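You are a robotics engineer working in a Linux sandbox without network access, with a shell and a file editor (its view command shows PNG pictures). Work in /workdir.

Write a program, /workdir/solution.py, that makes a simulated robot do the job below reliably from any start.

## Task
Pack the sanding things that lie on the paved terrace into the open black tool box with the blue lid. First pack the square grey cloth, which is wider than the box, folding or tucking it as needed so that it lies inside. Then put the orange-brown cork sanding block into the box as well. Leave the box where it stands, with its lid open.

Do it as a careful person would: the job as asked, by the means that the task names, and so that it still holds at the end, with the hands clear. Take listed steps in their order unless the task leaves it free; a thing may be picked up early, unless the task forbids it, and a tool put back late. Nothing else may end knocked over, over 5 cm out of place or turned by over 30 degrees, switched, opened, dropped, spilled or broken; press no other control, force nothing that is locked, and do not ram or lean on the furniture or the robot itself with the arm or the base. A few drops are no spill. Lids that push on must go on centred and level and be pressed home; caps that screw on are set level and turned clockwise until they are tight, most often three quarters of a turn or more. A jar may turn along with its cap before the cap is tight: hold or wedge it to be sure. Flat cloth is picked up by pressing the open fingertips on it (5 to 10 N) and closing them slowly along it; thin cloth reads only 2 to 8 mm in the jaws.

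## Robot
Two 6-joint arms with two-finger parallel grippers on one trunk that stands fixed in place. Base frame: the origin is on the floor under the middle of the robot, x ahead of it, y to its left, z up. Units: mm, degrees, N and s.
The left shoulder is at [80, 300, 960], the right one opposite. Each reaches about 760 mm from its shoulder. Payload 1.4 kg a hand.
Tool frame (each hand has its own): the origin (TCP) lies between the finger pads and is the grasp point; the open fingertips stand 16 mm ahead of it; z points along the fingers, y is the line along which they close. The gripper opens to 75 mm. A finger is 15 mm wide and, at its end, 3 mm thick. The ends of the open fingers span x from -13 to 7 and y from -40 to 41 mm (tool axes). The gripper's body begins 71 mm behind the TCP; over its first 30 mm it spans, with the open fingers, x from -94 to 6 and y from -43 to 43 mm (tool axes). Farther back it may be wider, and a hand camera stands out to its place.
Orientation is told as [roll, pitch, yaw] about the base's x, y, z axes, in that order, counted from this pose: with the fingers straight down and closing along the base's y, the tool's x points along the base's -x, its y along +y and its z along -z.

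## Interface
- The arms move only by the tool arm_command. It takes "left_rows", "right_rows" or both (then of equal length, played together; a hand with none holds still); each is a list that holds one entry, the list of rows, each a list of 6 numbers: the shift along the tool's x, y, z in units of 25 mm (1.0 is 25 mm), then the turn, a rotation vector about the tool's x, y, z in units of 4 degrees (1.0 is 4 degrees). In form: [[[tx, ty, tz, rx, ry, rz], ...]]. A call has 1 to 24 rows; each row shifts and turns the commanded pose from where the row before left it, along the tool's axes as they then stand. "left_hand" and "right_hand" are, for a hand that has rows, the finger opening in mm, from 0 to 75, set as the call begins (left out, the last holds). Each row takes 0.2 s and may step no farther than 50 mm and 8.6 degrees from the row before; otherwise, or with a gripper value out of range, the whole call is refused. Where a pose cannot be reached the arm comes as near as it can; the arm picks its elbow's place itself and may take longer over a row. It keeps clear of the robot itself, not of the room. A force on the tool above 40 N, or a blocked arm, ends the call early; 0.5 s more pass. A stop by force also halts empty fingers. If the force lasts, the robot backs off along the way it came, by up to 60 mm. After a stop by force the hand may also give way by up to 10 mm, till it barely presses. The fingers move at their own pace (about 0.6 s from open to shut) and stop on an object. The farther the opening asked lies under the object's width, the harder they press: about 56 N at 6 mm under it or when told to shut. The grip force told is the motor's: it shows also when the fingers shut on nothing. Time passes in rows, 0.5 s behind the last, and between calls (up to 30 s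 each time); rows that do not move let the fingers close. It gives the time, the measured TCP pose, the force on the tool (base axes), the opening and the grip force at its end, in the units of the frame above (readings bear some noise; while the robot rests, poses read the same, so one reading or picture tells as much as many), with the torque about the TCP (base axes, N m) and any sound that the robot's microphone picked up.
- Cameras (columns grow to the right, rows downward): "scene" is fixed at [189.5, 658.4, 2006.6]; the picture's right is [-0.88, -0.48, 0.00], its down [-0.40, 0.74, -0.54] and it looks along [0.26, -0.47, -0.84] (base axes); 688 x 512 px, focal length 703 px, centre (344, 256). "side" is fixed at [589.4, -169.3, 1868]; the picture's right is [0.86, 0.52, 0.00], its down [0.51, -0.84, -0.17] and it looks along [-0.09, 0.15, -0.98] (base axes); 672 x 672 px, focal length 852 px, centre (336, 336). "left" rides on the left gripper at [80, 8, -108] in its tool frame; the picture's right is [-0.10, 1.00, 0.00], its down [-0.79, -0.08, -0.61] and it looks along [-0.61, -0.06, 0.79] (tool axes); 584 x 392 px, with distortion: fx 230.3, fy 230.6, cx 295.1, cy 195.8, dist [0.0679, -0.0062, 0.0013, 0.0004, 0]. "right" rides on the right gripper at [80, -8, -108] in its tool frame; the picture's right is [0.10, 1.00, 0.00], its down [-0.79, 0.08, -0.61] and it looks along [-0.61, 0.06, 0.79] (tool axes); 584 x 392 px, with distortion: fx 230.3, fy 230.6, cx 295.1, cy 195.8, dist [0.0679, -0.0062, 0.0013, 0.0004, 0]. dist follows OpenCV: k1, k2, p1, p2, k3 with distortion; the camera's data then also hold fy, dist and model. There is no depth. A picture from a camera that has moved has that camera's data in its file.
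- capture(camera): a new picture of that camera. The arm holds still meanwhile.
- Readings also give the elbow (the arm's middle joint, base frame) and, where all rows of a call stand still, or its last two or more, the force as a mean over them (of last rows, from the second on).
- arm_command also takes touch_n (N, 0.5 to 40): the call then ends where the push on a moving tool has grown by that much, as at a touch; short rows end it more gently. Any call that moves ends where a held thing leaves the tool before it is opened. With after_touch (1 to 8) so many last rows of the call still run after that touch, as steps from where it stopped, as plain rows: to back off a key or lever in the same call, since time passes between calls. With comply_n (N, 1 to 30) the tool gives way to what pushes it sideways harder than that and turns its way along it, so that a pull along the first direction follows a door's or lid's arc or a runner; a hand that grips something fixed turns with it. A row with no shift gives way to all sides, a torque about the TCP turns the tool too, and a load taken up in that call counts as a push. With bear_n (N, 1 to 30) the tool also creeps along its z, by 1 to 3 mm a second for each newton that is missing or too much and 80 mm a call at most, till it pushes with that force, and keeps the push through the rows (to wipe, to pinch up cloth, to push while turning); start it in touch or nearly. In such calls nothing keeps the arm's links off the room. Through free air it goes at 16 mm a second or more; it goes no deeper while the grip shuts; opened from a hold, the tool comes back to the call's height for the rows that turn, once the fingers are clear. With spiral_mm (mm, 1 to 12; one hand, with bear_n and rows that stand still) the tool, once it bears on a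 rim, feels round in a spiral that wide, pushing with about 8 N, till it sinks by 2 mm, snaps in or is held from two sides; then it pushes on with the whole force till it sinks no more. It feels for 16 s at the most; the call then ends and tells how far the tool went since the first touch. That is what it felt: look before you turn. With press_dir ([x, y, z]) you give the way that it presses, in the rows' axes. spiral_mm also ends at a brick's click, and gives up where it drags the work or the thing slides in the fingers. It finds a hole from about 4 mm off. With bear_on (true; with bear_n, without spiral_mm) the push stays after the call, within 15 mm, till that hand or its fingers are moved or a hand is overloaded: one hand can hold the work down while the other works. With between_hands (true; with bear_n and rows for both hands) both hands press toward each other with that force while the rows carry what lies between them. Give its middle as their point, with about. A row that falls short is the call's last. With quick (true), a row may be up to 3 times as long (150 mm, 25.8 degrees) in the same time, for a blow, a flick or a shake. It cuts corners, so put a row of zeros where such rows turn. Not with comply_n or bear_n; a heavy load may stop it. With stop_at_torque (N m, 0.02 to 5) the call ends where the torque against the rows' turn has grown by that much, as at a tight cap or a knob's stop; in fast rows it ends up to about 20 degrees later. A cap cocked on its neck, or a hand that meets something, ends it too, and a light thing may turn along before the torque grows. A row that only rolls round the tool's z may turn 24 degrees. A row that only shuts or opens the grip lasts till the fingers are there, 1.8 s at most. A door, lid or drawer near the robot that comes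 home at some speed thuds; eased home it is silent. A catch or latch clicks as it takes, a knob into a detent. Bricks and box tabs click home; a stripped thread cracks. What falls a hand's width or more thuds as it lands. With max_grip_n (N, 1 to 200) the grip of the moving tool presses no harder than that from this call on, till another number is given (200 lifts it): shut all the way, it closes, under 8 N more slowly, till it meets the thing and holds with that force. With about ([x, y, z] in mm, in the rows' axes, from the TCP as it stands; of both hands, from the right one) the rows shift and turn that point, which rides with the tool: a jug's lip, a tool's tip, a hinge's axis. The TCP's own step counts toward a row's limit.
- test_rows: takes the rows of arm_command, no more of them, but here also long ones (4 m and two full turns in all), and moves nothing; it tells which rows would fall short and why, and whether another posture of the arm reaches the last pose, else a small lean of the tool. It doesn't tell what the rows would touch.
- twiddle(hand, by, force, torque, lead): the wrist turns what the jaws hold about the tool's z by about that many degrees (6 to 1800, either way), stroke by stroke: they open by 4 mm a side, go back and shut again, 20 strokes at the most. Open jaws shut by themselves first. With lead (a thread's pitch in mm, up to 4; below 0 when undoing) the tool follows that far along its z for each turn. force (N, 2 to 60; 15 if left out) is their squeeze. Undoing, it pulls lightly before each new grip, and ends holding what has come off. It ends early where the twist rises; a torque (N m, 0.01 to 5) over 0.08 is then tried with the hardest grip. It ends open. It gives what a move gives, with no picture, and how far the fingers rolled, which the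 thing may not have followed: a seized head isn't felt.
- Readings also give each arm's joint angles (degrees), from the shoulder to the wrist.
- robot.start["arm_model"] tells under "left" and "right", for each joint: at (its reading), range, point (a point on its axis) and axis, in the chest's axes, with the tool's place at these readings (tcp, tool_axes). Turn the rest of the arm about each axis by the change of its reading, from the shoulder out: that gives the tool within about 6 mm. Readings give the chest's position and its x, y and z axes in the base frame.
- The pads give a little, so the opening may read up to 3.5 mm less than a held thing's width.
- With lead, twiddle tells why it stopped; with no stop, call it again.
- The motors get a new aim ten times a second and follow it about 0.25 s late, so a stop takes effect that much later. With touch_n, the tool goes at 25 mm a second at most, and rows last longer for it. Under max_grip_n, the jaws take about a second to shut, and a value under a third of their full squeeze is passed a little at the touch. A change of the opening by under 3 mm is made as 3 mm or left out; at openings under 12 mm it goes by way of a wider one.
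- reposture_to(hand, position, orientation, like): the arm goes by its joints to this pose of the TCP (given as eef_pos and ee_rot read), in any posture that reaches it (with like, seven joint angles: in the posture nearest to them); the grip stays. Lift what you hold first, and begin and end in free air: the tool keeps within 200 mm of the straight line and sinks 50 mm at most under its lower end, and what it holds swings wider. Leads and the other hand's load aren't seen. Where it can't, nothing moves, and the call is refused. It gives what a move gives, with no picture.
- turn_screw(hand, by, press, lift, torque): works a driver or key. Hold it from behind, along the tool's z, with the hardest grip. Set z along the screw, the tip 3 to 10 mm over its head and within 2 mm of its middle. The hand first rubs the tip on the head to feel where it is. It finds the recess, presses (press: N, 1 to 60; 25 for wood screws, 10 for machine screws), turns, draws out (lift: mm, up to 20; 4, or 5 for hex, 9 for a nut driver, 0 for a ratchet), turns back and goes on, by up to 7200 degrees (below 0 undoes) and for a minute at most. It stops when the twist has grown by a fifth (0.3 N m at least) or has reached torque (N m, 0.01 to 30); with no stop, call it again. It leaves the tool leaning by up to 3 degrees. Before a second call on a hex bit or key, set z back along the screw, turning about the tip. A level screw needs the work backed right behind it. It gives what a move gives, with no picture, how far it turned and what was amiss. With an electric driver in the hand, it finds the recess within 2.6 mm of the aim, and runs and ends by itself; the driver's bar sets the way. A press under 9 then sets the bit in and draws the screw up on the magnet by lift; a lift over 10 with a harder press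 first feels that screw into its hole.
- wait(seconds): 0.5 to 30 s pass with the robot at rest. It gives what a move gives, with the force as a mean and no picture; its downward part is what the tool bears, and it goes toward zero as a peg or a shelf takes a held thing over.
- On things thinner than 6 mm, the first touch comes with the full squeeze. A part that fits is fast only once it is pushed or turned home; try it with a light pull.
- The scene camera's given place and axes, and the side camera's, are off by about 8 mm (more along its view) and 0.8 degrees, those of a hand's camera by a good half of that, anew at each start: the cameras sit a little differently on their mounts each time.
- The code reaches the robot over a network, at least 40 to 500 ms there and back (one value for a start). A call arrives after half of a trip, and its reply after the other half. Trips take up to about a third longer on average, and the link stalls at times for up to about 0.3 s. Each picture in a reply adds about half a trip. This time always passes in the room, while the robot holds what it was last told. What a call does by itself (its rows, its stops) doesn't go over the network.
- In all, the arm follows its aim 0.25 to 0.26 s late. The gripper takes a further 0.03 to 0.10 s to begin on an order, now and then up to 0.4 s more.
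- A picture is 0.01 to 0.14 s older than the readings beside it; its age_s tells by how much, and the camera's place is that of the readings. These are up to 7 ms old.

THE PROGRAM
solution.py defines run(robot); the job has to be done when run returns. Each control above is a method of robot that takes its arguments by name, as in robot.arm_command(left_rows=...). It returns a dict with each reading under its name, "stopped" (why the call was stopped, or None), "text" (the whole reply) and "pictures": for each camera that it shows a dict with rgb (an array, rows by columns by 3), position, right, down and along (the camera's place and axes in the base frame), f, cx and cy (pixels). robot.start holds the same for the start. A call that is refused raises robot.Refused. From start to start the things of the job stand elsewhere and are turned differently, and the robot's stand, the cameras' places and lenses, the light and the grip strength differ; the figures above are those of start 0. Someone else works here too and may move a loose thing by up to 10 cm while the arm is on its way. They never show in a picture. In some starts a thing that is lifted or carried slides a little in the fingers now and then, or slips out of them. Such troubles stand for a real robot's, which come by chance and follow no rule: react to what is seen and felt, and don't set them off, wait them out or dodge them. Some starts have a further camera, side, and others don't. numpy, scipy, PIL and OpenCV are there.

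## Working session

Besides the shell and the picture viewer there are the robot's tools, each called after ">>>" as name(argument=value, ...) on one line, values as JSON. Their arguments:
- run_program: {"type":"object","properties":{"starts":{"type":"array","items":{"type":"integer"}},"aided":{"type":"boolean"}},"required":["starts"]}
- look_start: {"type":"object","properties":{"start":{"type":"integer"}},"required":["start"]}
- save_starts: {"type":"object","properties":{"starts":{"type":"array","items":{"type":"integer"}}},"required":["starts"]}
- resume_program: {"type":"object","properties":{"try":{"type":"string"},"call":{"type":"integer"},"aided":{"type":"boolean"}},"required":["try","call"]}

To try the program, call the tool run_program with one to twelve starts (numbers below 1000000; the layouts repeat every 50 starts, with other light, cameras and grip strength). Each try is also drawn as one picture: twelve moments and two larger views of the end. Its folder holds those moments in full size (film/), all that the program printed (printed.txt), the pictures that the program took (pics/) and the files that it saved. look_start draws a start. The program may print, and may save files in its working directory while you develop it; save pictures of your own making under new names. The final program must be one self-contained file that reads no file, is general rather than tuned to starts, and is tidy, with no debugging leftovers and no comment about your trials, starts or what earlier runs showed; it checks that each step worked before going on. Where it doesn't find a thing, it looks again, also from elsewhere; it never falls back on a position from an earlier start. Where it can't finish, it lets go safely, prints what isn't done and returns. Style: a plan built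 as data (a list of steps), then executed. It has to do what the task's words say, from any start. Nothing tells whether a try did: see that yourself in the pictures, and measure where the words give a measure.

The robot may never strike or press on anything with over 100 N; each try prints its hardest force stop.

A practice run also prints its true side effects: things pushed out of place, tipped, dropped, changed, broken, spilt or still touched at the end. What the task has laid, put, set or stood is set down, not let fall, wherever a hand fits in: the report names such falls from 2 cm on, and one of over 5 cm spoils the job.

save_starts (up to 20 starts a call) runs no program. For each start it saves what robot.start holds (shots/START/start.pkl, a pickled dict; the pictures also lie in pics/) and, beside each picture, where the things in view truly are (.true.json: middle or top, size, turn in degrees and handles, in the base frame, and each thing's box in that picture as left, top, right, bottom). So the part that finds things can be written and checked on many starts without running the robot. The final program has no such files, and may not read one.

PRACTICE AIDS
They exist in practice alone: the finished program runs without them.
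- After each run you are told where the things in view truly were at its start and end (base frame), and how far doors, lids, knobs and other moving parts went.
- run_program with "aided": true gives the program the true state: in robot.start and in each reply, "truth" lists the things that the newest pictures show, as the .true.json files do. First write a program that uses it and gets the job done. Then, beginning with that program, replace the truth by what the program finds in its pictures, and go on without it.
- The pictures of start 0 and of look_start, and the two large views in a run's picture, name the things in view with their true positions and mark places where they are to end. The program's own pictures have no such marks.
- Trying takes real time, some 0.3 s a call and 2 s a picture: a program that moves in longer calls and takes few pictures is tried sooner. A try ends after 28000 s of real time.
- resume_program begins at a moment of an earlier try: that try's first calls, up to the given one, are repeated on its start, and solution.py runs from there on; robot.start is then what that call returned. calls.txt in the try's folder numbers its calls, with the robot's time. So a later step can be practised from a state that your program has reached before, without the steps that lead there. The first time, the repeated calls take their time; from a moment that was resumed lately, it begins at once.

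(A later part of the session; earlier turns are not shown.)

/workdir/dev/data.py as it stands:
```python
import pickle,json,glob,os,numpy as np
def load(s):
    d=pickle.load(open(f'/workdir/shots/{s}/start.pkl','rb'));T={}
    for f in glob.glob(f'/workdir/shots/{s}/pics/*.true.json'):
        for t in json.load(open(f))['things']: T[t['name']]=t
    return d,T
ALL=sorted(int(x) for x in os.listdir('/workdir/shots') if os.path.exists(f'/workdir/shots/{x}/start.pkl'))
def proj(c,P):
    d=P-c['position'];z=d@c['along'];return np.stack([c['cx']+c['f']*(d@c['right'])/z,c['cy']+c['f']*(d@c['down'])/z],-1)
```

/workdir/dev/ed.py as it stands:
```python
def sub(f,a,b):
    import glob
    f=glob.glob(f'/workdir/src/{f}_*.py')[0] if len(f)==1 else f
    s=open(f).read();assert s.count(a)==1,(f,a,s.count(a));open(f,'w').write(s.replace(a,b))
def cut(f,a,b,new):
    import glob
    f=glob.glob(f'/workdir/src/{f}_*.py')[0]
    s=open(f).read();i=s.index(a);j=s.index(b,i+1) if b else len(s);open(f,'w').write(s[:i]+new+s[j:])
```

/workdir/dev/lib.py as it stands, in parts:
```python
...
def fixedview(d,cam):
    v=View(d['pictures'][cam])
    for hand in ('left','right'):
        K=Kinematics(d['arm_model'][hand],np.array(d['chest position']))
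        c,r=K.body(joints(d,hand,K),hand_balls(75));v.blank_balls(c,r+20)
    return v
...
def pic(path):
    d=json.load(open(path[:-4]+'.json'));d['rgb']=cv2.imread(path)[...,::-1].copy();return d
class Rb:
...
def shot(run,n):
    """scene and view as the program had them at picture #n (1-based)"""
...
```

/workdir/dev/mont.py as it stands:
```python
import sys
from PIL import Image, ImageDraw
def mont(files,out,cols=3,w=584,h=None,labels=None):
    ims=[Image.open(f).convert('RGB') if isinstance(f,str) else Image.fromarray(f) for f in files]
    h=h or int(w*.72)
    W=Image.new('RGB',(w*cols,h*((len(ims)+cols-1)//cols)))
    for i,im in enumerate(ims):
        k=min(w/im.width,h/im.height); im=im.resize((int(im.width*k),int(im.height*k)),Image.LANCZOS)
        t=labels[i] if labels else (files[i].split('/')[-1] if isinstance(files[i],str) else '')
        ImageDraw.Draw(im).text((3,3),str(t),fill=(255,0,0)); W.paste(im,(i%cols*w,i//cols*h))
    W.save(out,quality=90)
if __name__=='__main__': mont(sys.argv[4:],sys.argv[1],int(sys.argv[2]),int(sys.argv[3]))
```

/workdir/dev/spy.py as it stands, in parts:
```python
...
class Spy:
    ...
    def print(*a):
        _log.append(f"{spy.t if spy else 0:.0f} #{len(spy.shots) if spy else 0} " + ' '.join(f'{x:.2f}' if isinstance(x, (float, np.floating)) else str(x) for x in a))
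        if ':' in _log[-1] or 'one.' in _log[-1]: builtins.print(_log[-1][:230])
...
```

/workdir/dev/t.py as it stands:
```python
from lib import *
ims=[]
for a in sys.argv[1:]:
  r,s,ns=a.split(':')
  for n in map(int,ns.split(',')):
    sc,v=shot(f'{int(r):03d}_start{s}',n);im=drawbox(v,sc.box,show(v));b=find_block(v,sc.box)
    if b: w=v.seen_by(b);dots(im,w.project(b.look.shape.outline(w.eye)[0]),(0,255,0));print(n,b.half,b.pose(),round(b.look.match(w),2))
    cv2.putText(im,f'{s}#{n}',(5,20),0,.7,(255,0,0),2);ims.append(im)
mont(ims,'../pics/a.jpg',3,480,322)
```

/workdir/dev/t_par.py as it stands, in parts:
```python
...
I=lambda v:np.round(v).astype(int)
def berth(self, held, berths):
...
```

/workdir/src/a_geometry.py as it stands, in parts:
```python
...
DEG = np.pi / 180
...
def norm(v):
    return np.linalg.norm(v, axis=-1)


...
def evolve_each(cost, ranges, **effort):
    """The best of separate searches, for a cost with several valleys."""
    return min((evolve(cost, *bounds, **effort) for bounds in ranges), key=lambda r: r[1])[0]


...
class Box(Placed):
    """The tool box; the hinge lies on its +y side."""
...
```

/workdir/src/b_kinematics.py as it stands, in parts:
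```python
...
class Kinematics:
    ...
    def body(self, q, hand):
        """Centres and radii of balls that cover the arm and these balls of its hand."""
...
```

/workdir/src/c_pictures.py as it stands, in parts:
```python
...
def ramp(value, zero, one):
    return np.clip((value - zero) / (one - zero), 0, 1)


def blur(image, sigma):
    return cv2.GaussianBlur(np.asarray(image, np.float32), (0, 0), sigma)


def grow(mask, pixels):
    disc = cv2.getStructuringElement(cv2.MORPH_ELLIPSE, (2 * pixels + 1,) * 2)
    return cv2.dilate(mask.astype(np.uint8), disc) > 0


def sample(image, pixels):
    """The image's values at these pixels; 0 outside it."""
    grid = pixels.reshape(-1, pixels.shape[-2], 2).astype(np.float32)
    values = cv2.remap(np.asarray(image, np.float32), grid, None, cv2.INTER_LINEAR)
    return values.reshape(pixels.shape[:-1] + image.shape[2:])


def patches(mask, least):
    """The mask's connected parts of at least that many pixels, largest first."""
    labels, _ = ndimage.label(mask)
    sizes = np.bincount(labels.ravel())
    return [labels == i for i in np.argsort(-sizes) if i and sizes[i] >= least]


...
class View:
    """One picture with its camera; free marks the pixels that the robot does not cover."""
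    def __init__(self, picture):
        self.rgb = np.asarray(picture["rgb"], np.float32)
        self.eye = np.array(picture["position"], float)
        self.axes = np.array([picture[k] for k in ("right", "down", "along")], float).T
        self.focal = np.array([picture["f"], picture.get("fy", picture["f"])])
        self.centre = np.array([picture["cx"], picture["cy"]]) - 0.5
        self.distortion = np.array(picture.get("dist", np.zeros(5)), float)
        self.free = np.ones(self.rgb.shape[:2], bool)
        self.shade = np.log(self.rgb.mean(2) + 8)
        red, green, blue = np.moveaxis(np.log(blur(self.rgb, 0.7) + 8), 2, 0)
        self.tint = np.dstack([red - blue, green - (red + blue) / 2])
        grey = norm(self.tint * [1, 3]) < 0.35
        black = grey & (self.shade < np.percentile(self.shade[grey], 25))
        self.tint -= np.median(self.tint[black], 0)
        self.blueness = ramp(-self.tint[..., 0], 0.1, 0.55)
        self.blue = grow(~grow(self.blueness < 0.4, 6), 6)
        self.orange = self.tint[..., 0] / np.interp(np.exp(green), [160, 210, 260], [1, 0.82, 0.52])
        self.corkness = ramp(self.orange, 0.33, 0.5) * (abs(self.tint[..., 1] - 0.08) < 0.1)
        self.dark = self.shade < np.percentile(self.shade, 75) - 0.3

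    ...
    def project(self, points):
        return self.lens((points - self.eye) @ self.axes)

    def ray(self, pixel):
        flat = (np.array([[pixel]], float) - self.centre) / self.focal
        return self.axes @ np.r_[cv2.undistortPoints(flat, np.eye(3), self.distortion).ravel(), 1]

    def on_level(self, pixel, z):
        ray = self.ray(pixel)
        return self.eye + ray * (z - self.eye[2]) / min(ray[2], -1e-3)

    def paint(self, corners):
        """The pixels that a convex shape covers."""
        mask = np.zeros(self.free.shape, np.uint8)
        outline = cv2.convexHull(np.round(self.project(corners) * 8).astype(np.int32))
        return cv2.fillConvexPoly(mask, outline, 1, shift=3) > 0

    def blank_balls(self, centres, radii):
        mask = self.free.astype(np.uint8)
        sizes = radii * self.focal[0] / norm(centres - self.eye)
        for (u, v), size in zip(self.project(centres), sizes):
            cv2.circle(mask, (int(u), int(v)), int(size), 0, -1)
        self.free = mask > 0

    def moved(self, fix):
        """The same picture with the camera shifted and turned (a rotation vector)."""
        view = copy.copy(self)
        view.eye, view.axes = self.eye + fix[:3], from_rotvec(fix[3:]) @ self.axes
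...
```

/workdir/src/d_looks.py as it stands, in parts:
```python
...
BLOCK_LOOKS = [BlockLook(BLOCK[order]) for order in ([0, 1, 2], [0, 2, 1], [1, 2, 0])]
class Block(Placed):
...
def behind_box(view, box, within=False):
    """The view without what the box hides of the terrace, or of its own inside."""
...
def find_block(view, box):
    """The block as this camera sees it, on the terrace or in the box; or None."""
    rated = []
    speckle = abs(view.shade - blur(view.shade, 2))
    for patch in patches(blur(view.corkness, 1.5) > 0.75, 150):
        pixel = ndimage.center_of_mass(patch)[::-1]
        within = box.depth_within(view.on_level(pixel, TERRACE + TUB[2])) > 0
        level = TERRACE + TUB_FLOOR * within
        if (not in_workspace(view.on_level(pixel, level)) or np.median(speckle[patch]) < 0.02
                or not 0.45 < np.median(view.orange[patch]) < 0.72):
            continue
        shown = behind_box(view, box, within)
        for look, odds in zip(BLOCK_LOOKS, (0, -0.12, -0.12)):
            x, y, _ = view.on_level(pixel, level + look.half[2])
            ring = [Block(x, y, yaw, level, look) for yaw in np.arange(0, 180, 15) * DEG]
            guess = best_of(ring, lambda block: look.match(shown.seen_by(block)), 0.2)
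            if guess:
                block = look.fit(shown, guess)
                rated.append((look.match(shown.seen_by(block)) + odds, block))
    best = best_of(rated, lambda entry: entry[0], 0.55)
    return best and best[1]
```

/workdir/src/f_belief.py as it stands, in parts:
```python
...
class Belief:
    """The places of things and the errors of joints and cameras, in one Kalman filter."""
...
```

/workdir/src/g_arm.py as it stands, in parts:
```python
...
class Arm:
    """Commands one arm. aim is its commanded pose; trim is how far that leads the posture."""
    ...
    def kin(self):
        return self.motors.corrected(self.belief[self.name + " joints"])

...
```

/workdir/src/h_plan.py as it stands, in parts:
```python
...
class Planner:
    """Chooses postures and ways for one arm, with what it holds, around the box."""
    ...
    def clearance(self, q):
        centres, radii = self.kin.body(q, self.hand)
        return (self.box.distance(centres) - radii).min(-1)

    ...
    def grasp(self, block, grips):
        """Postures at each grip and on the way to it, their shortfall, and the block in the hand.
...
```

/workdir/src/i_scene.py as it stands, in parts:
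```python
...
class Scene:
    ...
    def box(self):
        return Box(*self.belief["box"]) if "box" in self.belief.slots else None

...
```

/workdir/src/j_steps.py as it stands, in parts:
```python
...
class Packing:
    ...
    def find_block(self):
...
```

```bash
cd /workdir/runs; for s in 24 11; do echo == $s; sed -n '/plan/,$p' 009_start$s/log.txt | grep -v settle| cut -c1-150; done; echo == 7; tail -12 009_start7/log.txt | cut -c1-150; for s in 5 8 26; do echo == $s; tail -9 009_start$s/log.txt | cut -c1-150; done
```

```text
== 24
137 #21 plan [180.   30.2  14.    3.3 -11.5] [20.2 30.5]
151 #22    look 3 [ 0.1  0.9 -0.3  0.  -0.  -0. ] [543.4  29.5  99.9]
151 #22 block True [ 589.7 -263.3  118.4] [0.4 1.7 2.2 0.  0.1 0.4]
155 #22   tcp [28.3  7.  68.6] 1.98
155 #23    look 3 [0.1 0.  0.1 0.  0.  0. ] [543.3  29.3  99.9]
155 #23 block True [ 598.1 -263.7  120.4] [ 0.9  0.4  0.8 -0.   0.1 -0. ]
159 #23   tcp [27.2  6.1 74.8] 6.29
159 #24    look 3 [ 0.   0.2  0.   0.   0.  -0. ] [543.3  29.3  99.9]
159 #24 block True [ 601.5 -265.9  120.1] [ 0.6  0.3  0.4 -0.   0.1  0.1]
164 #24   tcp [29.8  1.9 37.9] 0.42
165 #24   grip 62.70
168 #24       TRUE sanding block [ 604. -259.  972.  -64.] 
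168 #27    look 3 [ 0.6  0.3  0.4 -0.   0.1  0.1] [543.2  29.2  99.9]
168 #27   hold 0.94 0.94 [0.1 0.  2.2] [ 0.  -3.4  0. ]
168 #27   berth [-132.8   35.2   22.9   14.7   -8.6  -20. ] [-1.2 13.9 33.7]
175 #27       TRUE sanding block [535. -91. 966. -71.] 
175 #28    look 4 [ 0.4 -0.8 -1.8  0.3  0.4  0.1] [543.1  29.2  99.8]
175 #28   hold 0.94 0.94 [0. 0. 0.] [0. 0. 0.]
176 #28       TRUE sanding block [539. -90. 973. -69.] 
177 #28       TRUE sanding block [535. -90. 971. -70.] 
183 #28       TRUE sanding block [ 521. -102.  898.  -62.] 
183 #28   down [-5.1  8.5 30.1] [-6.8, 0.4, 6.4]
185 #28   down [-5.4  7.7 29.6] [-2.5, 2.1, 11.3]
185 #29    look 5 [-0.3  0.9 -0.1  0.1 -0.1  0. ] [543.4  29.4  99.9]
186 #29       TRUE sanding block [521. -94. 819. -71.] 
196 #30    look 6 [-0.2  0.9 -1.   0.1  0.1  0.1] [543.4  29.5  99.9]
201 #30 end
== 11
140 #21 plan [180.  -30.2  10.3  -1.2  -2.9] [101.  100.3]
152 #22    look 3 [-0.3 -0.3  0.2  0.   0.  -0. ] [543.4 -38.5  92.7]
152 #22 block True [ 450.1 -424.7   79.8] [ 1.1  0.7  1.7 -0.1  0.   0.1]
155 #22   tcp [-29.8   3.6  60.3] 1.51
155 #23    look 3 [-0.1 -0.3  0.2  0.   0.  -0. ] [543.3 -38.5  92.7]
155 #23 block True [ 449.6 -425.8   79.5] [ 1.7  0.2  2.  -0.1  0.  -0. ]
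156 #23   tcp [-29.6   3.3  61. ] 1.42
156 #24    look 3 [ 0.1 -0.1  0.1  0.   0.  -0. ] [543.2 -38.6  92.7]
156 #24 block True [ 448.9 -427.    79.3] [ 1.1  0.4  1.4 -0.   0.   0.1]
159 #24   tcp [-29.9   1.1  28.8] 0.81
160 #24   grip 61.90
163 #24       TRUE sanding block [ 451. -424.  986.  -87.] 
163 #27    look 3 [ 1.1  0.4  1.4 -0.   0.   0.1] [543.1 -38.6  92.7]
163 #27   hold 0.94 0.95 [-0.3  0.   0.8] [ 0.  -1.1  0. ]
163 #27   berth [-112.7   24.8    1.   179.2    0.7   55.2] [10.6 26.  35.8 43.5]
172 #27       TRUE sanding block [ 477. -409. 1004.   -9.] 
177 #27       TRUE sanding block [ 543. -192. 1034.   88.] 
179 #27       TRUE sanding block [ 527. -159.  963.   96.] 
179 #28    look 4 [ 0.3 -1.2 -3.6  0.   0.7  0.1] [542.6 -39.   92.6]
179 #28   hold 0.96 0.96 [0.1 0.  0.6] [-0.   0.2  0. ]
180 #28       TRUE sanding block [ 533. -159.  967.  100.] 
184 #28       TRUE sanding block [ 525. -168.  859.   93.] 
184 #28   down [ 0.8 -0.1  2.4] [-7.3, -0.4, 1.0]
184 #28   down [ 0.8 -0.1  2.4] [-7.3, -0.4, 1.0]
184 #29    look 4 [ 0.3 -1.2 -3.6  0.   0.7  0.1] [542.6 -39.   92.6]
186 #29       TRUE sanding block [ 527. -159.  819.   92.] 
195 #30    look 5 [ 0.8 -1.2 -1.4  0.   0.1  0.2] [542.1 -39.4  92.5]
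202 #30 end
== 7
46 #8    look 4 [-0.1  0.1 -0.   0.1 -0.1 -0. ] [589.1 -76.4  85.5]
46 #8 cloth [564. 340. 805.] 0.64
50 #9    look 4 [ 0.1 -0.1  0.2 -0.   0.   0. ] [589.2 -76.4  85.5]
52 #9       settle [1.8 0.3 8.6] [ 0.  -1.5  1.  -0.6  0.   0. ]
56 #9 pinch [563.5 340.5 815.8] 75.00 [7.1, -0.5, 5.4]
58 #9 pinch [564.4 341.1 815.3] 52.90 [-6.6, -0.9, 7.0]
60 #9 pinch [565.6 340.1 815. ] 35.20 [5.1, 0.5, 7.7]
61 #9       TRUE rag [561. 338. 806.   0.] 835.00
61 #9 : [[1.0, 0.0, 0.0], [0.0, 1.0, 0.0], [0.0, 0.0, 1.0]]
stopped in row 2 (left hand): the held thing left the tool; the commanded pose is now the measured one
62 #9 pinch the cloth: the left arm stopped: stopped in row 2 (left hand): the held thing left the tool; the commanded pose is now the measured one
62 #9 end
== 5
144 #21 plan [  0.   -6.7   6.6 -31.8 -10.5] [22.7 30.4]
160 #22    look 5 [-0.1  1.4 -1.1 -0.1 -0.3  0.1] [505.9 -41.9 261. ]
160 #22 block True [ 625.1 -332.1   81.5] [-5.3 -0.   2.2 -0.3 -0.2  0.1]
163 #22       TRUE sanding block [ 571. -321.  815.   77.] 
163 #22   tcp [-13.2   5.4  61.9] 1.91
163 #23    look 6 [ 0.3 -0.1 -0.3  0.1 -0.2 -0. ] [506.1 -41.9 261.1]
163 #23 block True [ 573.  -315.8   77.8] [-1.8 -0.5  1.7  0.  -0.1  0. ]
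163 #23 grip the block: the sanding block has been moved
163 #23 end
== 8
136 #18    look 1 [-0.6 -1.   1.   1.8 -1.1  0.3] [570.8  42.3  85.1]
145 #19    look 2 [-12.2  -0.6   3.5  -0.9  -1.2  -0.3] [570.6  45.2  85.2]
160 #20    look 3 [ 0.8  2.6  0.7 -0.1  0.4  0.5] [571.1  45.6  85.2]
170 #21    look 4 [ 0.1  0.1 -0.   0.   0.   0.1] [571.2  45.6  85.2]
170 #21 block True [ 547.9 -262.2  129.8] [ 0.5  1.7  1.5 -0.1  0.1  0. ]
170 #21 plan [180.    4.    8.7  -7.3  -1.9] [23.6 30.2]
184 #22    look 4 [-0.2 -0.3  0.1  0.  -0.  -0. ] [571.2  45.6  85.2]
184 #22 grip the block: the sanding block is no longer where it was
184 #22 end
== 26
104 #14       TRUE rag [ 616. -111.  829.    0.] 893.00
110 #15    look 5 [-0.1 -1.3 -0.4 -0.2 -0.1 -0.1] [ 603.1 -114.6   -0.4]
126 #18    look 0 [-0.6 -0.4  1.7  0.1  0.  -0.1] [ 603.1 -114.6   -0.4]
130 #19    look 1 [10.1 -8.7 -1.1 -0.6  5.8 -3.2] [ 604.9 -112.3   -0.3]
140 #20    look 2 [-2.4  1.   0.9 -0.1 -0.3  0.1] [ 605.2 -112.5   -0.4]
146 #21    look 3 [ 0.2 -0.2  0.3  0.1  0.2  0.2] [ 605.  -112.7   -0.4]
150 #22    look 3 [-0.1  0.2  0.3  0.   0.  -0. ] [ 605.1 -112.7   -0.4]
150 #22 reach for the block: the sanding block is no longer where it was
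150 #22 end
```

```bash
cd /workdir/dev; rm -f ../pics/a.jpg; python t.py 9:24:24,27,28,29 9:11:28,29 9:8:21,22 9:26:22
```

```text
24 [55. 31. 15.] [ 601.  -265.5    2.1] 0.93
28 [55. 31. 15.] [ 584.  -127.3    0.3] 0.75
29 [55. 31. 15.] [ 567.2 -137.3    0.5] 0.72
21 [55. 31. 15.] [ 546.4 -262.8    2.3] 0.75
```

View /workdir/pics/a.jpg

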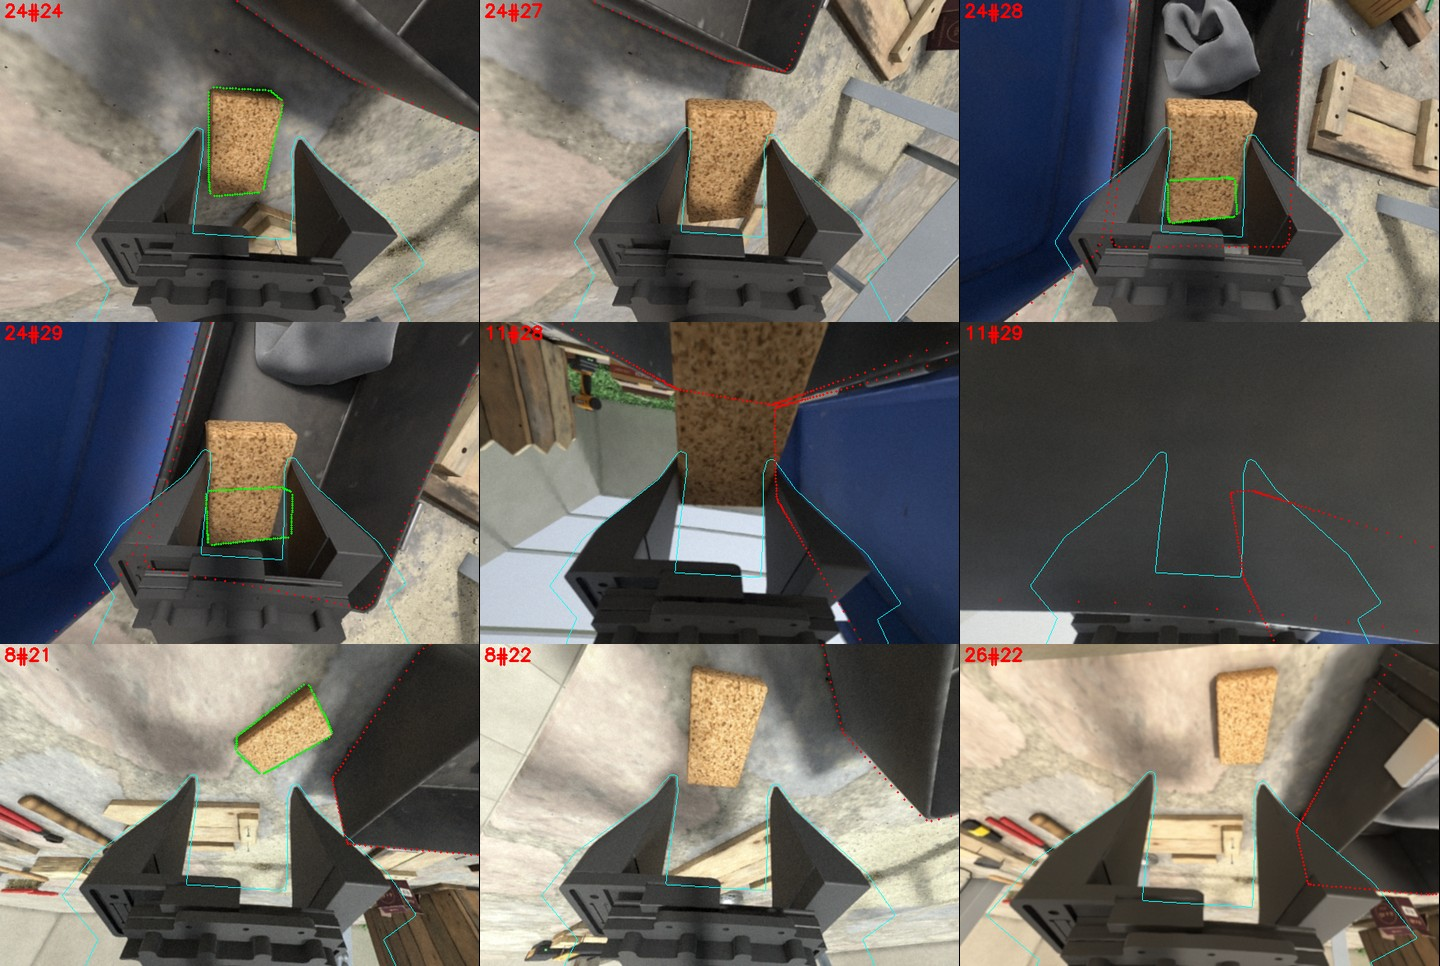

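```bash
cd /workdir/dev; cat > t_cork.py <<'E'
from lib import *
for a in sys.argv[1:]:
  r,s,ns=a.split(':')
  for n in map(int,ns.split(',')):
    sc,view=shot(f'{int(r):03d}_start{s}',n);T=sc.truth['sanding block']
    speckle = abs(view.shade - blur(view.shade, 2))
    for patch in patches(blur(view.corkness, 1.5) > 0.75, 150)[:4]:
        px=np.array(ndimage.center_of_mass(patch)[::-1])
        print(s,n,'BLOCK' if norm(px-view.project(T[:3]))<30 else '     ',patch.sum(),px,f'speck {np.median(speckle[patch]):.3f} orange {np.median(view.orange[patch]):.2f} tint {np.median(view.tint[patch],0)*100}',np.median(view.rgb[patch],0))
E
python t_cork.py 9:8:21,22 9:26:18,22 9:24:21,24 9:11:21,23 9:5:21,23
```

```text
8 21 BLOCK 4785 [346.8 102.8] speck 0.044 orange 0.50 tint [45.7  5.7] [216. 176. 120.]
8 22 BLOCK 10262 [294.1  98.1] speck 0.046 orange 0.56 tint [50.2  6.2] [226. 184. 126.]
26 18 BLOCK 480 [340.7 100.1] speck 0.027 orange 0.54 tint [53.7  5.7] [199. 146.  88.]
26 22       1311 [351.5  46.8] speck 0.028 orange 0.50 tint [46.8  5.6] [224. 168. 106.]
24 21 BLOCK 5025 [349.2 111.1] speck 0.054 orange 0.50 tint [49.7  5.2] [195. 149.  98.]
24 21       197 [543.8 299.3] speck 0.028 orange 0.47 tint [47.3  3.6] [74. 55. 36.]
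24 24 BLOCK 9314 [293.7 169.1] speck 0.059 orange 0.57 tint [57.4  6.1] [176. 134.  88.]
24 24       198 [316.9 277.6] speck 0.032 orange 0.49 tint [49.1  7.5] [77. 62. 40.]
11 21 BLOCK 4726 [317.3 126.2] speck 0.034 orange 0.53 tint [49.2  4.9] [215. 173. 122.]
11 23 BLOCK 21177 [309.2  86.3] speck 0.035 orange 0.56 tint [52.4  6. ] [210. 170. 120.]
11 23       345 [556.9 342.4] speck 0.048 orange 0.49 tint [48.8  5. ] [143. 115.  83.]
5 21 BLOCK 5311 [329.5 109.9] speck 0.053 orange 0.53 tint [49.8  4.6] [193. 155. 110.]
5 23       14097 [396.3 133. ] speck 0.060 orange 0.54 tint [53.2  4.9] [119.  93.  64.]
5 23       863 [254.4 254.9] speck 0.068 orange 0.57 tint [57.2  7.7] [100.  80.  53.]
```

```bash
cd /workdir/dev; cat > /tmp/t.py <<'E'
from lib import *
ims=[]
for s,n in ((8,22),(26,22)):
    sc,v=shot(f'009_start{s}',n);T=sc.truth['sanding block'];u,w=v.project(T[:3]+[0,0,15]).astype(int)
    print(v.rgb[w-8:w+8,u-8:u+8].mean((0,1)),v.tint[w-8:w+8,u-8:u+8].mean((0,1))*100,v.orange[w-8:w+8,u-8:u+8].mean())
    red, green, blue = np.moveaxis(np.log(blur(v.rgb, 0.7) + 8), 2, 0);print('black',((red-blue)-v.tint[...,0]).mean())
    g=lambda a:np.dstack([np.clip(a,0,1)*255]*3).astype(np.uint8)
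    ims+=[g(v.corkness),g(v.orange/.8),g(v.tint[...,1]*4+.3)]
mont(ims,'../pics/a.jpg',3,480,322)
E
rm ../pics/a.jpg; PYTHONPATH=. python /tmp/t.py
```

```text
Traceback (most recent call last):
  File "/tmp/t.py", line 1, in <module>
    from lib import *
  File "/workdir/dev/lib.py", line 4, in <module>
    for f in sorted(glob.glob('/workdir/src/*.py')): exec(compile(open(f).read(),f,'exec'))
                                                     ~~~~^^^^^^^^^^^^^^^^^^^^^^^^^^^^^^^^^^
  File "/workdir/src/a_geometry.py", line 8, in <module>
    import cv2
ModuleNotFoundError: No module named 'cv2'
```

View /workdir/pics/a.jpg

```text
The path /workdir/pics/a.jpg does not exist. Please provide a valid path.
```

```bash
cd /workdir/dev; cp /tmp/t.py tmp.py; python tmp.py
```

```text
[235.9 197.5 138.8] [45.6  6.2] 0.5479757860695658
black 0.05402565
[246.3 203.1 137.9] [32.4  6.3] 0.39984292662712045
black 0.23423529
```

View /workdir/pics/a.jpg

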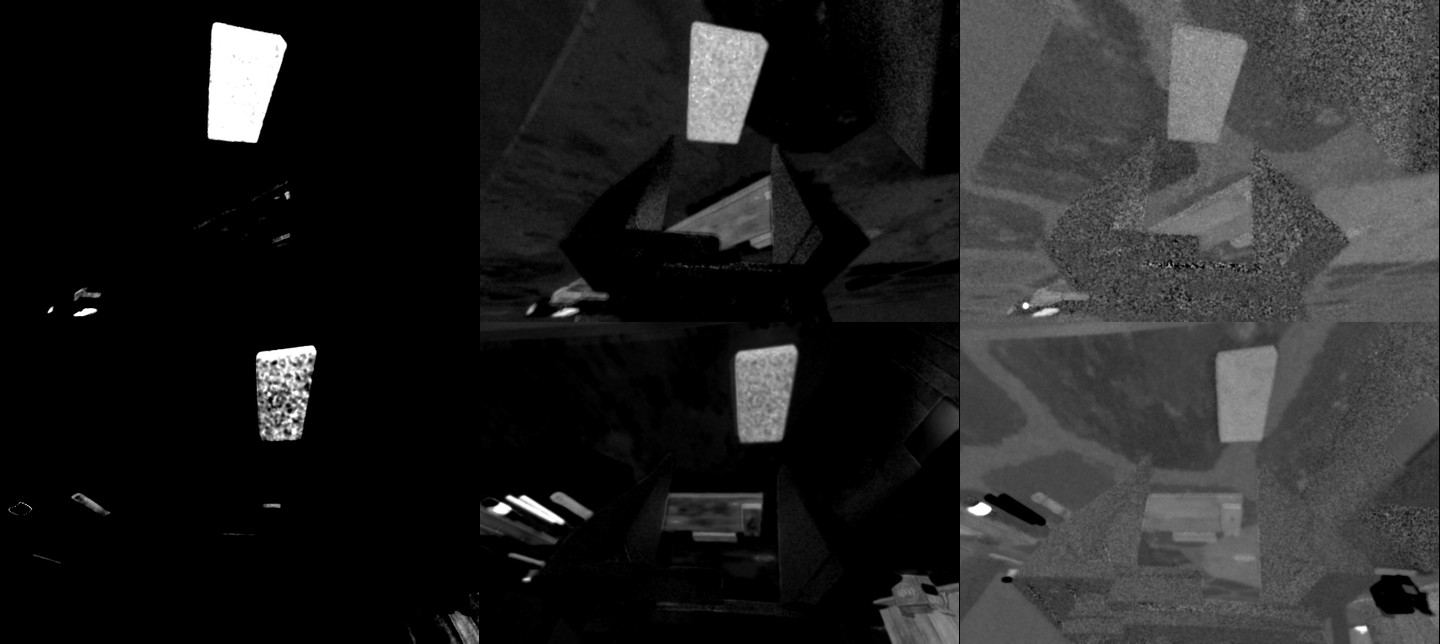

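```bash
cd /workdir/dev; cat > tmp.py <<'E'
from lib import *
rows=[]
for f in sorted(glob.glob('../runs/00[789]*/pics/*right.png')):
    v=View(pic(f));speckle = abs(v.shade - blur(v.shade, 2))
    red, green, blue = np.moveaxis(np.log(blur(v.rgb, 2) + 8), 2, 0);raw=red-blue;cast=np.median(raw-v.tint[...,0])
    for p in patches((blur(v.orange,1.5)>0.33)&(abs(blur(v.tint[...,1],1.5)-.06)<.03),2500)[:1]:
        p=~grow(~p,4)
        if p.sum()<1500 or np.median(speckle[p])<0.018: continue
        R=np.exp(red[p])-8
        for lo,hi in zip([40,70,100,130,160,185,205,220,230,238,244,248],[70,100,130,160,185,205,220,230,238,244,248,256]):
            m=(R>=lo)&(R<hi)
            if m.sum()>400: rows.append((int(f.split('start')[1].split('/')[0]),lo,np.median(raw[p][m]),cast,np.median(speckle[p][m])))
rows=np.array(rows)
for lo in np.unique(rows[:,1]):
    r=rows[rows[:,1]==lo];print(int(lo),len(r),'ratio',np.percentile(r[:,2]/(r[:,3]+.55),[5,25,50,75,95])*100,'speck',np.percentile(r[:,4],[5,50])*1000)
for s in np.unique(rows[:,0]):
    r=rows[(rows[:,0]==s)&(rows[:,1]<200)];print(int(s),len(r),np.percentile(r[:,3],[0,50,100])*100,np.percentile(r[:,2]-r[:,3],[0,50,100])*100) if len(r) else 0
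E
python tmp.py
```

```text
40 13 ratio [ 73.4  74.5  77.8  80.1 105.3] speck [30.2 34. ]
70 43 ratio [ 81.1  89.4  95.2 102.5 108. ] speck [18.6 45.4]
100 48 ratio [ 88.9  98.2  99.8 104.2 108.6] speck [21.  56.9]
130 57 ratio [ 79.2  96.1  99.6 104.4 109.3] speck [31.1 54.2]
160 57 ratio [ 90.6  94.4  99.8 103.4 106.7] speck [28.3 57. ]
185 59 ratio [ 87.7  92.   96.5 101.2 104. ] speck [36.3 57. ]
205 57 ratio [ 81.3  87.8  94.1  98.1 100.6] speck [26.2 50.6]
220 47 ratio [76.2 85.3 89.6 95.7 98.2] speck [23.3 49.2]
230 34 ratio [81.7 85.6 88.9 92.5 94.9] speck [24.1 47.8]
238 33 ratio [76.8 80.6 84.7 89.9 92.2] speck [25.1 44.6]
244 17 ratio [73.2 76.6 83.9 85.2 88.2] speck [20.9 40.5]
248 9 ratio [70.9 73.1 74.8 77.8 84.3] speck [19.  28.5]
0 19 [5.7 6.3 8.8] [51.4 56.8 60.9]
1 24 [-12.4  -6.1  -4.7] [44.  54.7 60.4]
2 26 [ 6.1 13.2 14.4] [42.4 51.3 61.8]
3 21 [3.2 8.3 9.7] [51.3 54.4 57.9]
5 33 [-9.5  1.6  2.1] [33.3 50.9 58.7]
7 2 [8.3 8.3 8.3] [54.2 54.7 55.2]
8 5 [1.8 6.5 6.5] [49.7 55.2 56.4]
11 16 [-2.   2.3  4.9] [48.8 55.3 61.5]
13 21 [ 2.9 11.2 11.7] [46.2 53.7 61.1]
17 4 [10.3 10.3 10.3] [57.5 59.2 61. ]
24 39 [ 4.1  5.3 14. ] [36.3 57.8 60.8]
26 16 [14.9 16.4 20.8] [35.  47.  52.9]
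29 28 [-3.7  1.4  1.9] [41.2 53.5 61.3]
42 23 [ 4.1  9.5 10. ] [40.9 54.  59.6]
```

```bash
cd /workdir/dev; ls; cat > tmp.py <<'E'
from ed import *
cut('c','        self.tint -= np.median','        self.dark =','''        cast = np.median(self.tint[black], 0)
        bleach = np.interp(np.exp(red) - 8, [160, 225, 246, 255], [1, 0.9, 0.8, 0.66])
        self.orange = self.tint[..., 0] / bleach - 0.75 * cast[0]
        self.tint -= cast
        self.blueness = ramp(-self.tint[..., 0], 0.1, 0.55)
        self.blue = grow(~grow(self.blueness < 0.4, 6), 6)
        self.corkness = ramp(self.orange, 0.33, 0.48) * (abs(self.tint[..., 1] - 0.08) < 0.1)
''')
cut('c','    def ray(self','    def blank_balls','''    def on_level(self, pixel, z):
        """Where the ray through this pixel meets that height."""
        straight = sample(self.straight, np.array([pixel]))[0]
        ray = self.axes @ np.r_[(straight - self.centre) / self.focal, 1]
        return self.eye + ray * (z - self.eye[2]) / min(ray[2], -1e-3)

    def paint(self, corners):
        """The pixels that a convex shape covers."""
        local, near = (corners - self.eye) @ self.axes, 8.0
        front, back = local[local[:, 2] > near], local[local[:, 2] <= near, None]
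        cuts = back + (front - back) * (near - back[..., 2:]) / (front - back)[..., 2:]
        local, mask = np.vstack([front, *cuts]), np.zeros(self.free.shape, np.uint8)
        if len(local):
            pixels = self.centre + self.focal * local[:, :2] / local[:, 2:]
            cv2.fillConvexPoly(mask, cv2.convexHull(np.int32(np.round(pixels * 8))), 1, shift=3)
        if self.distortion.any():
            mask = cv2.remap(mask, self.straight, None, cv2.INTER_NEAREST)
        return mask > 0

''')
sub('c','''        self.shade = np.log''','''        pixels = np.dstack(np.indices(self.free.shape)[::-1])
        flat = cv2.undistortPoints((pixels.reshape(-1, 1, 2) - self.centre) / self.focal, np.eye(3),
                                   self.distortion)
        self.straight = np.float32(flat * self.focal + self.centre).reshape(pixels.shape)
        self.shade = np.log''')
sub('d','not 0.45 < np.median(view.orange[patch]) < 0.72','not 0.44 < np.median(view.orange[patch]) < 0.74')
E
python tmp.py; grep -n "\.ray(" ../src/*; cat > t_blk.py <<'E'
from lib import *
out={'side':[],'scene':[]}
for s in ALL[int(sys.argv[1])::2]:
    d,T=load(s);b=T['tool box'];box=Box(*b['centre'][:2],b['yaw']*DEG)
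    for cam in out:
        if cam not in d['pictures']: continue
        v=fixedview(d,cam);k=find_block(v,box);c=np.array(T['sanding block']['centre'])
        vis=sample(behind_box(v,box).free,v.project(c[None]))[0]>.5
        out[cam].append(f"{s}:{norm(k.origin[:2]-c[:2]):.0f}" if k else f"{s}:{'MISS' if vis else '-'}")
for c in out: print(c,' '.join(out[c]))
E
export OMP_NUM_THREADS=1; python t_blk.py 0 & python t_blk.py 1; wait;  python t.py 9:8:21,22 9:26:22
```

```text
armview.py
boxview.py
calib.py
collect.py
data.py
ed.py
feas.py
handview.py
k0.py
lib.py
mont.py
spy.py
t.py
t_ard.py
t_ard2.py
t_ard3.py
t_box.py
t_bundle.py
t_col.py
t_cork.py
t_fric.py
t_gather.py
t_joint.py
t_kf.py
t_par.py
t_plan.py
t_plan2.py
t_plan3.py
t_reg.py
t_rise.py
t_shape.py
t_stand.py
t_tip.py
t_tip2.py
t_tip3.py
tmp.py
side 1:5 3:12 5:4 7:13 9:9 11:12 13:13 15:9 17:4 19:2 21:21 23:5 25:5 27:9 29:11 31:6 33:11 35:6 37:30 39:780 41:13 43:10 45:23 48:1
scene 1:7 3:21 5:11 7:4 9:9 11:15 13:23 15:9 17:11 19:- 21:16 23:6 25:4 27:2 29:13 31:21 33:13 35:7 37:17 39:10 41:18 43:9 45:5 48:25
side 0:9 2:4 4:37 6:8 8:4 10:19 12:9 14:11 16:7 18:6 20:11 22:3 24:4 26:9 28:3 30:6 32:7 34:6 36:4 38:6 40:28 42:13 44:7 47:21 49:14
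scene 0:6 2:11 4:8 6:12 8:2 10:29 12:56 14:18 16:23 18:13 20:5 22:2 24:18 26:20 28:16 30:14 32:9 34:21 36:3 38:11 40:5 42:6 44:9 47:30 49:17
21 [55. 31. 15.] [ 546.3 -262.8    2.3] 0.84
22 [55. 31. 15.] [ 548.6 -258.5    2.3] 0.91
22 [55. 31. 15.] [ 505.2 -351.3   -0. ] 0.91
```

```bash
cd /workdir/dev; cat > t_par2.py <<'E'
exec(open('t_par.py').read().split('for s in')[0])
for s in [int(a) for a in sys.argv[1:]] or ALL:
    d,T=load(s);b=T['tool box'];box=Box(*b['centre'][:2],b['yaw']*DEG);r=Rb();r.start=d;Bf=Belief();R=Arm(r,'right',Bf)
    k=T['sanding block'];blk=Block(*k['centre'][:2],k['yaw']*DEG,800,BLOCK_LOOKS[0])
    P=Planner(R,box);Q=Planner(R,box,68)
    for al,free in ((.55,0),(.75,0),(.75,1)):
      def parts(v):
        line,sh,H=P.grasp(blk,v[:,:5]);q,short,fall,cl=berth(Q,H,v[:,5:]+[0,0,0,box.yaw,0,0])
        c,rr=P.kin.body(line[0],P.hand);low=(c[...,2]-rr)[:,20:].min(1)-800
        return (np.minimum(P.clearance(line[:2]).min(0),low+5),sh[0]+short,fall,cl,q) if not free else (cl+99,short,fall,cl,q)
      def cost(v):
        pc,short,fall,cl,q=parts(v);return -np.minimum(cl,pc-3)+2*short
      G=1.6 if free else .85
      ranges=[([way,-al,6,-G,-.2,-170,-60,1,yaw-.8,-.5,p-.35],[way,al,14,G,.2,0,60,1,yaw+.8,.5,p+.35]) for way in (0,np.pi) for yaw in (0,np.pi) for p in (-1.3,-.7,.7,1.3)]
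      v=evolve_each(cost,ranges,first=2500,size=90,rounds=200)[None];pc,short,fall,cl,q=parts(v)
      print(s,al,free,I(pc),I(cl),I(fall),I(v[0,1:]/[1/55,1,DEG,DEG,1,1,1,DEG,DEG,DEG]),I(q[0]/DEG),flush=True)
E
export OMP_NUM_THREADS=1; (python t_par2.py 2 7 >/tmp/p1.txt & python t_par2.py 24 11 > /tmp/p2.txt; wait); cat /tmp/p1.txt /tmp/p2.txt
```

```text
2 0.55 0 [30] [3] [47] [  30   14    5  -11 -119    1    1  -18   -9  -67] [-2 55 54 44 60 71]
2 0.75 0 [10] [7] [47] [  41   14    5   11 -116   -2    1  -19   -8  -73] [-2 55 55 40 64 67]
2 0.75 1 [106] [7] [47] [ -41   14    2  -11 -119   -3    1  160    8   70] [-2 54 58 36 64 65]
7 0.55 0 [14] [11] [43] [ 30  14 -23  11 -90 -41   1  -5 -12 -49] [-2 50 69 27 68 69]
7 0.75 0 [31] [13] [45] [ -41   14  -49   11 -111   21    1  177    5   66] [  1  45  62  64  16 -98]
7 0.75 1 [119] [20] [45] [ -41   14   26   11 -123   17    1  177    4   69] [ 0 45 61 62 42 81]
24 0.55 0 [13] [9] [49] [ 30  14 -12  11 -77 -31   1  -6 -19 -65] [ 9 50 75 16 75 71]
24 0.75 0 [35] [13] [44] [  41   14   -6   11 -108   11    1   -5   -6  -58] [ 9 49 64 51 63 80]
24 0.75 1 [115] [16] [45] [  41   14   22   11 -126   20    1   -3   -5  -69] [10 50 53 67 46 85]
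11 0.55 0 [26] [15] [45] [  30   14   31   11 -127   20    1   -2   -5  -67] [ 6 40 70 61 35 84]
11 0.75 0 [28] [20] [45] [  41   14   28   11 -123   16    1   -3   -5  -70] [ 5 40 69 61 42 84]
11 0.75 1 [119] [20] [45] [ -41   14   28   11 -123   16    1  177    5   70] [ 5 40 69 61 42 84]
```

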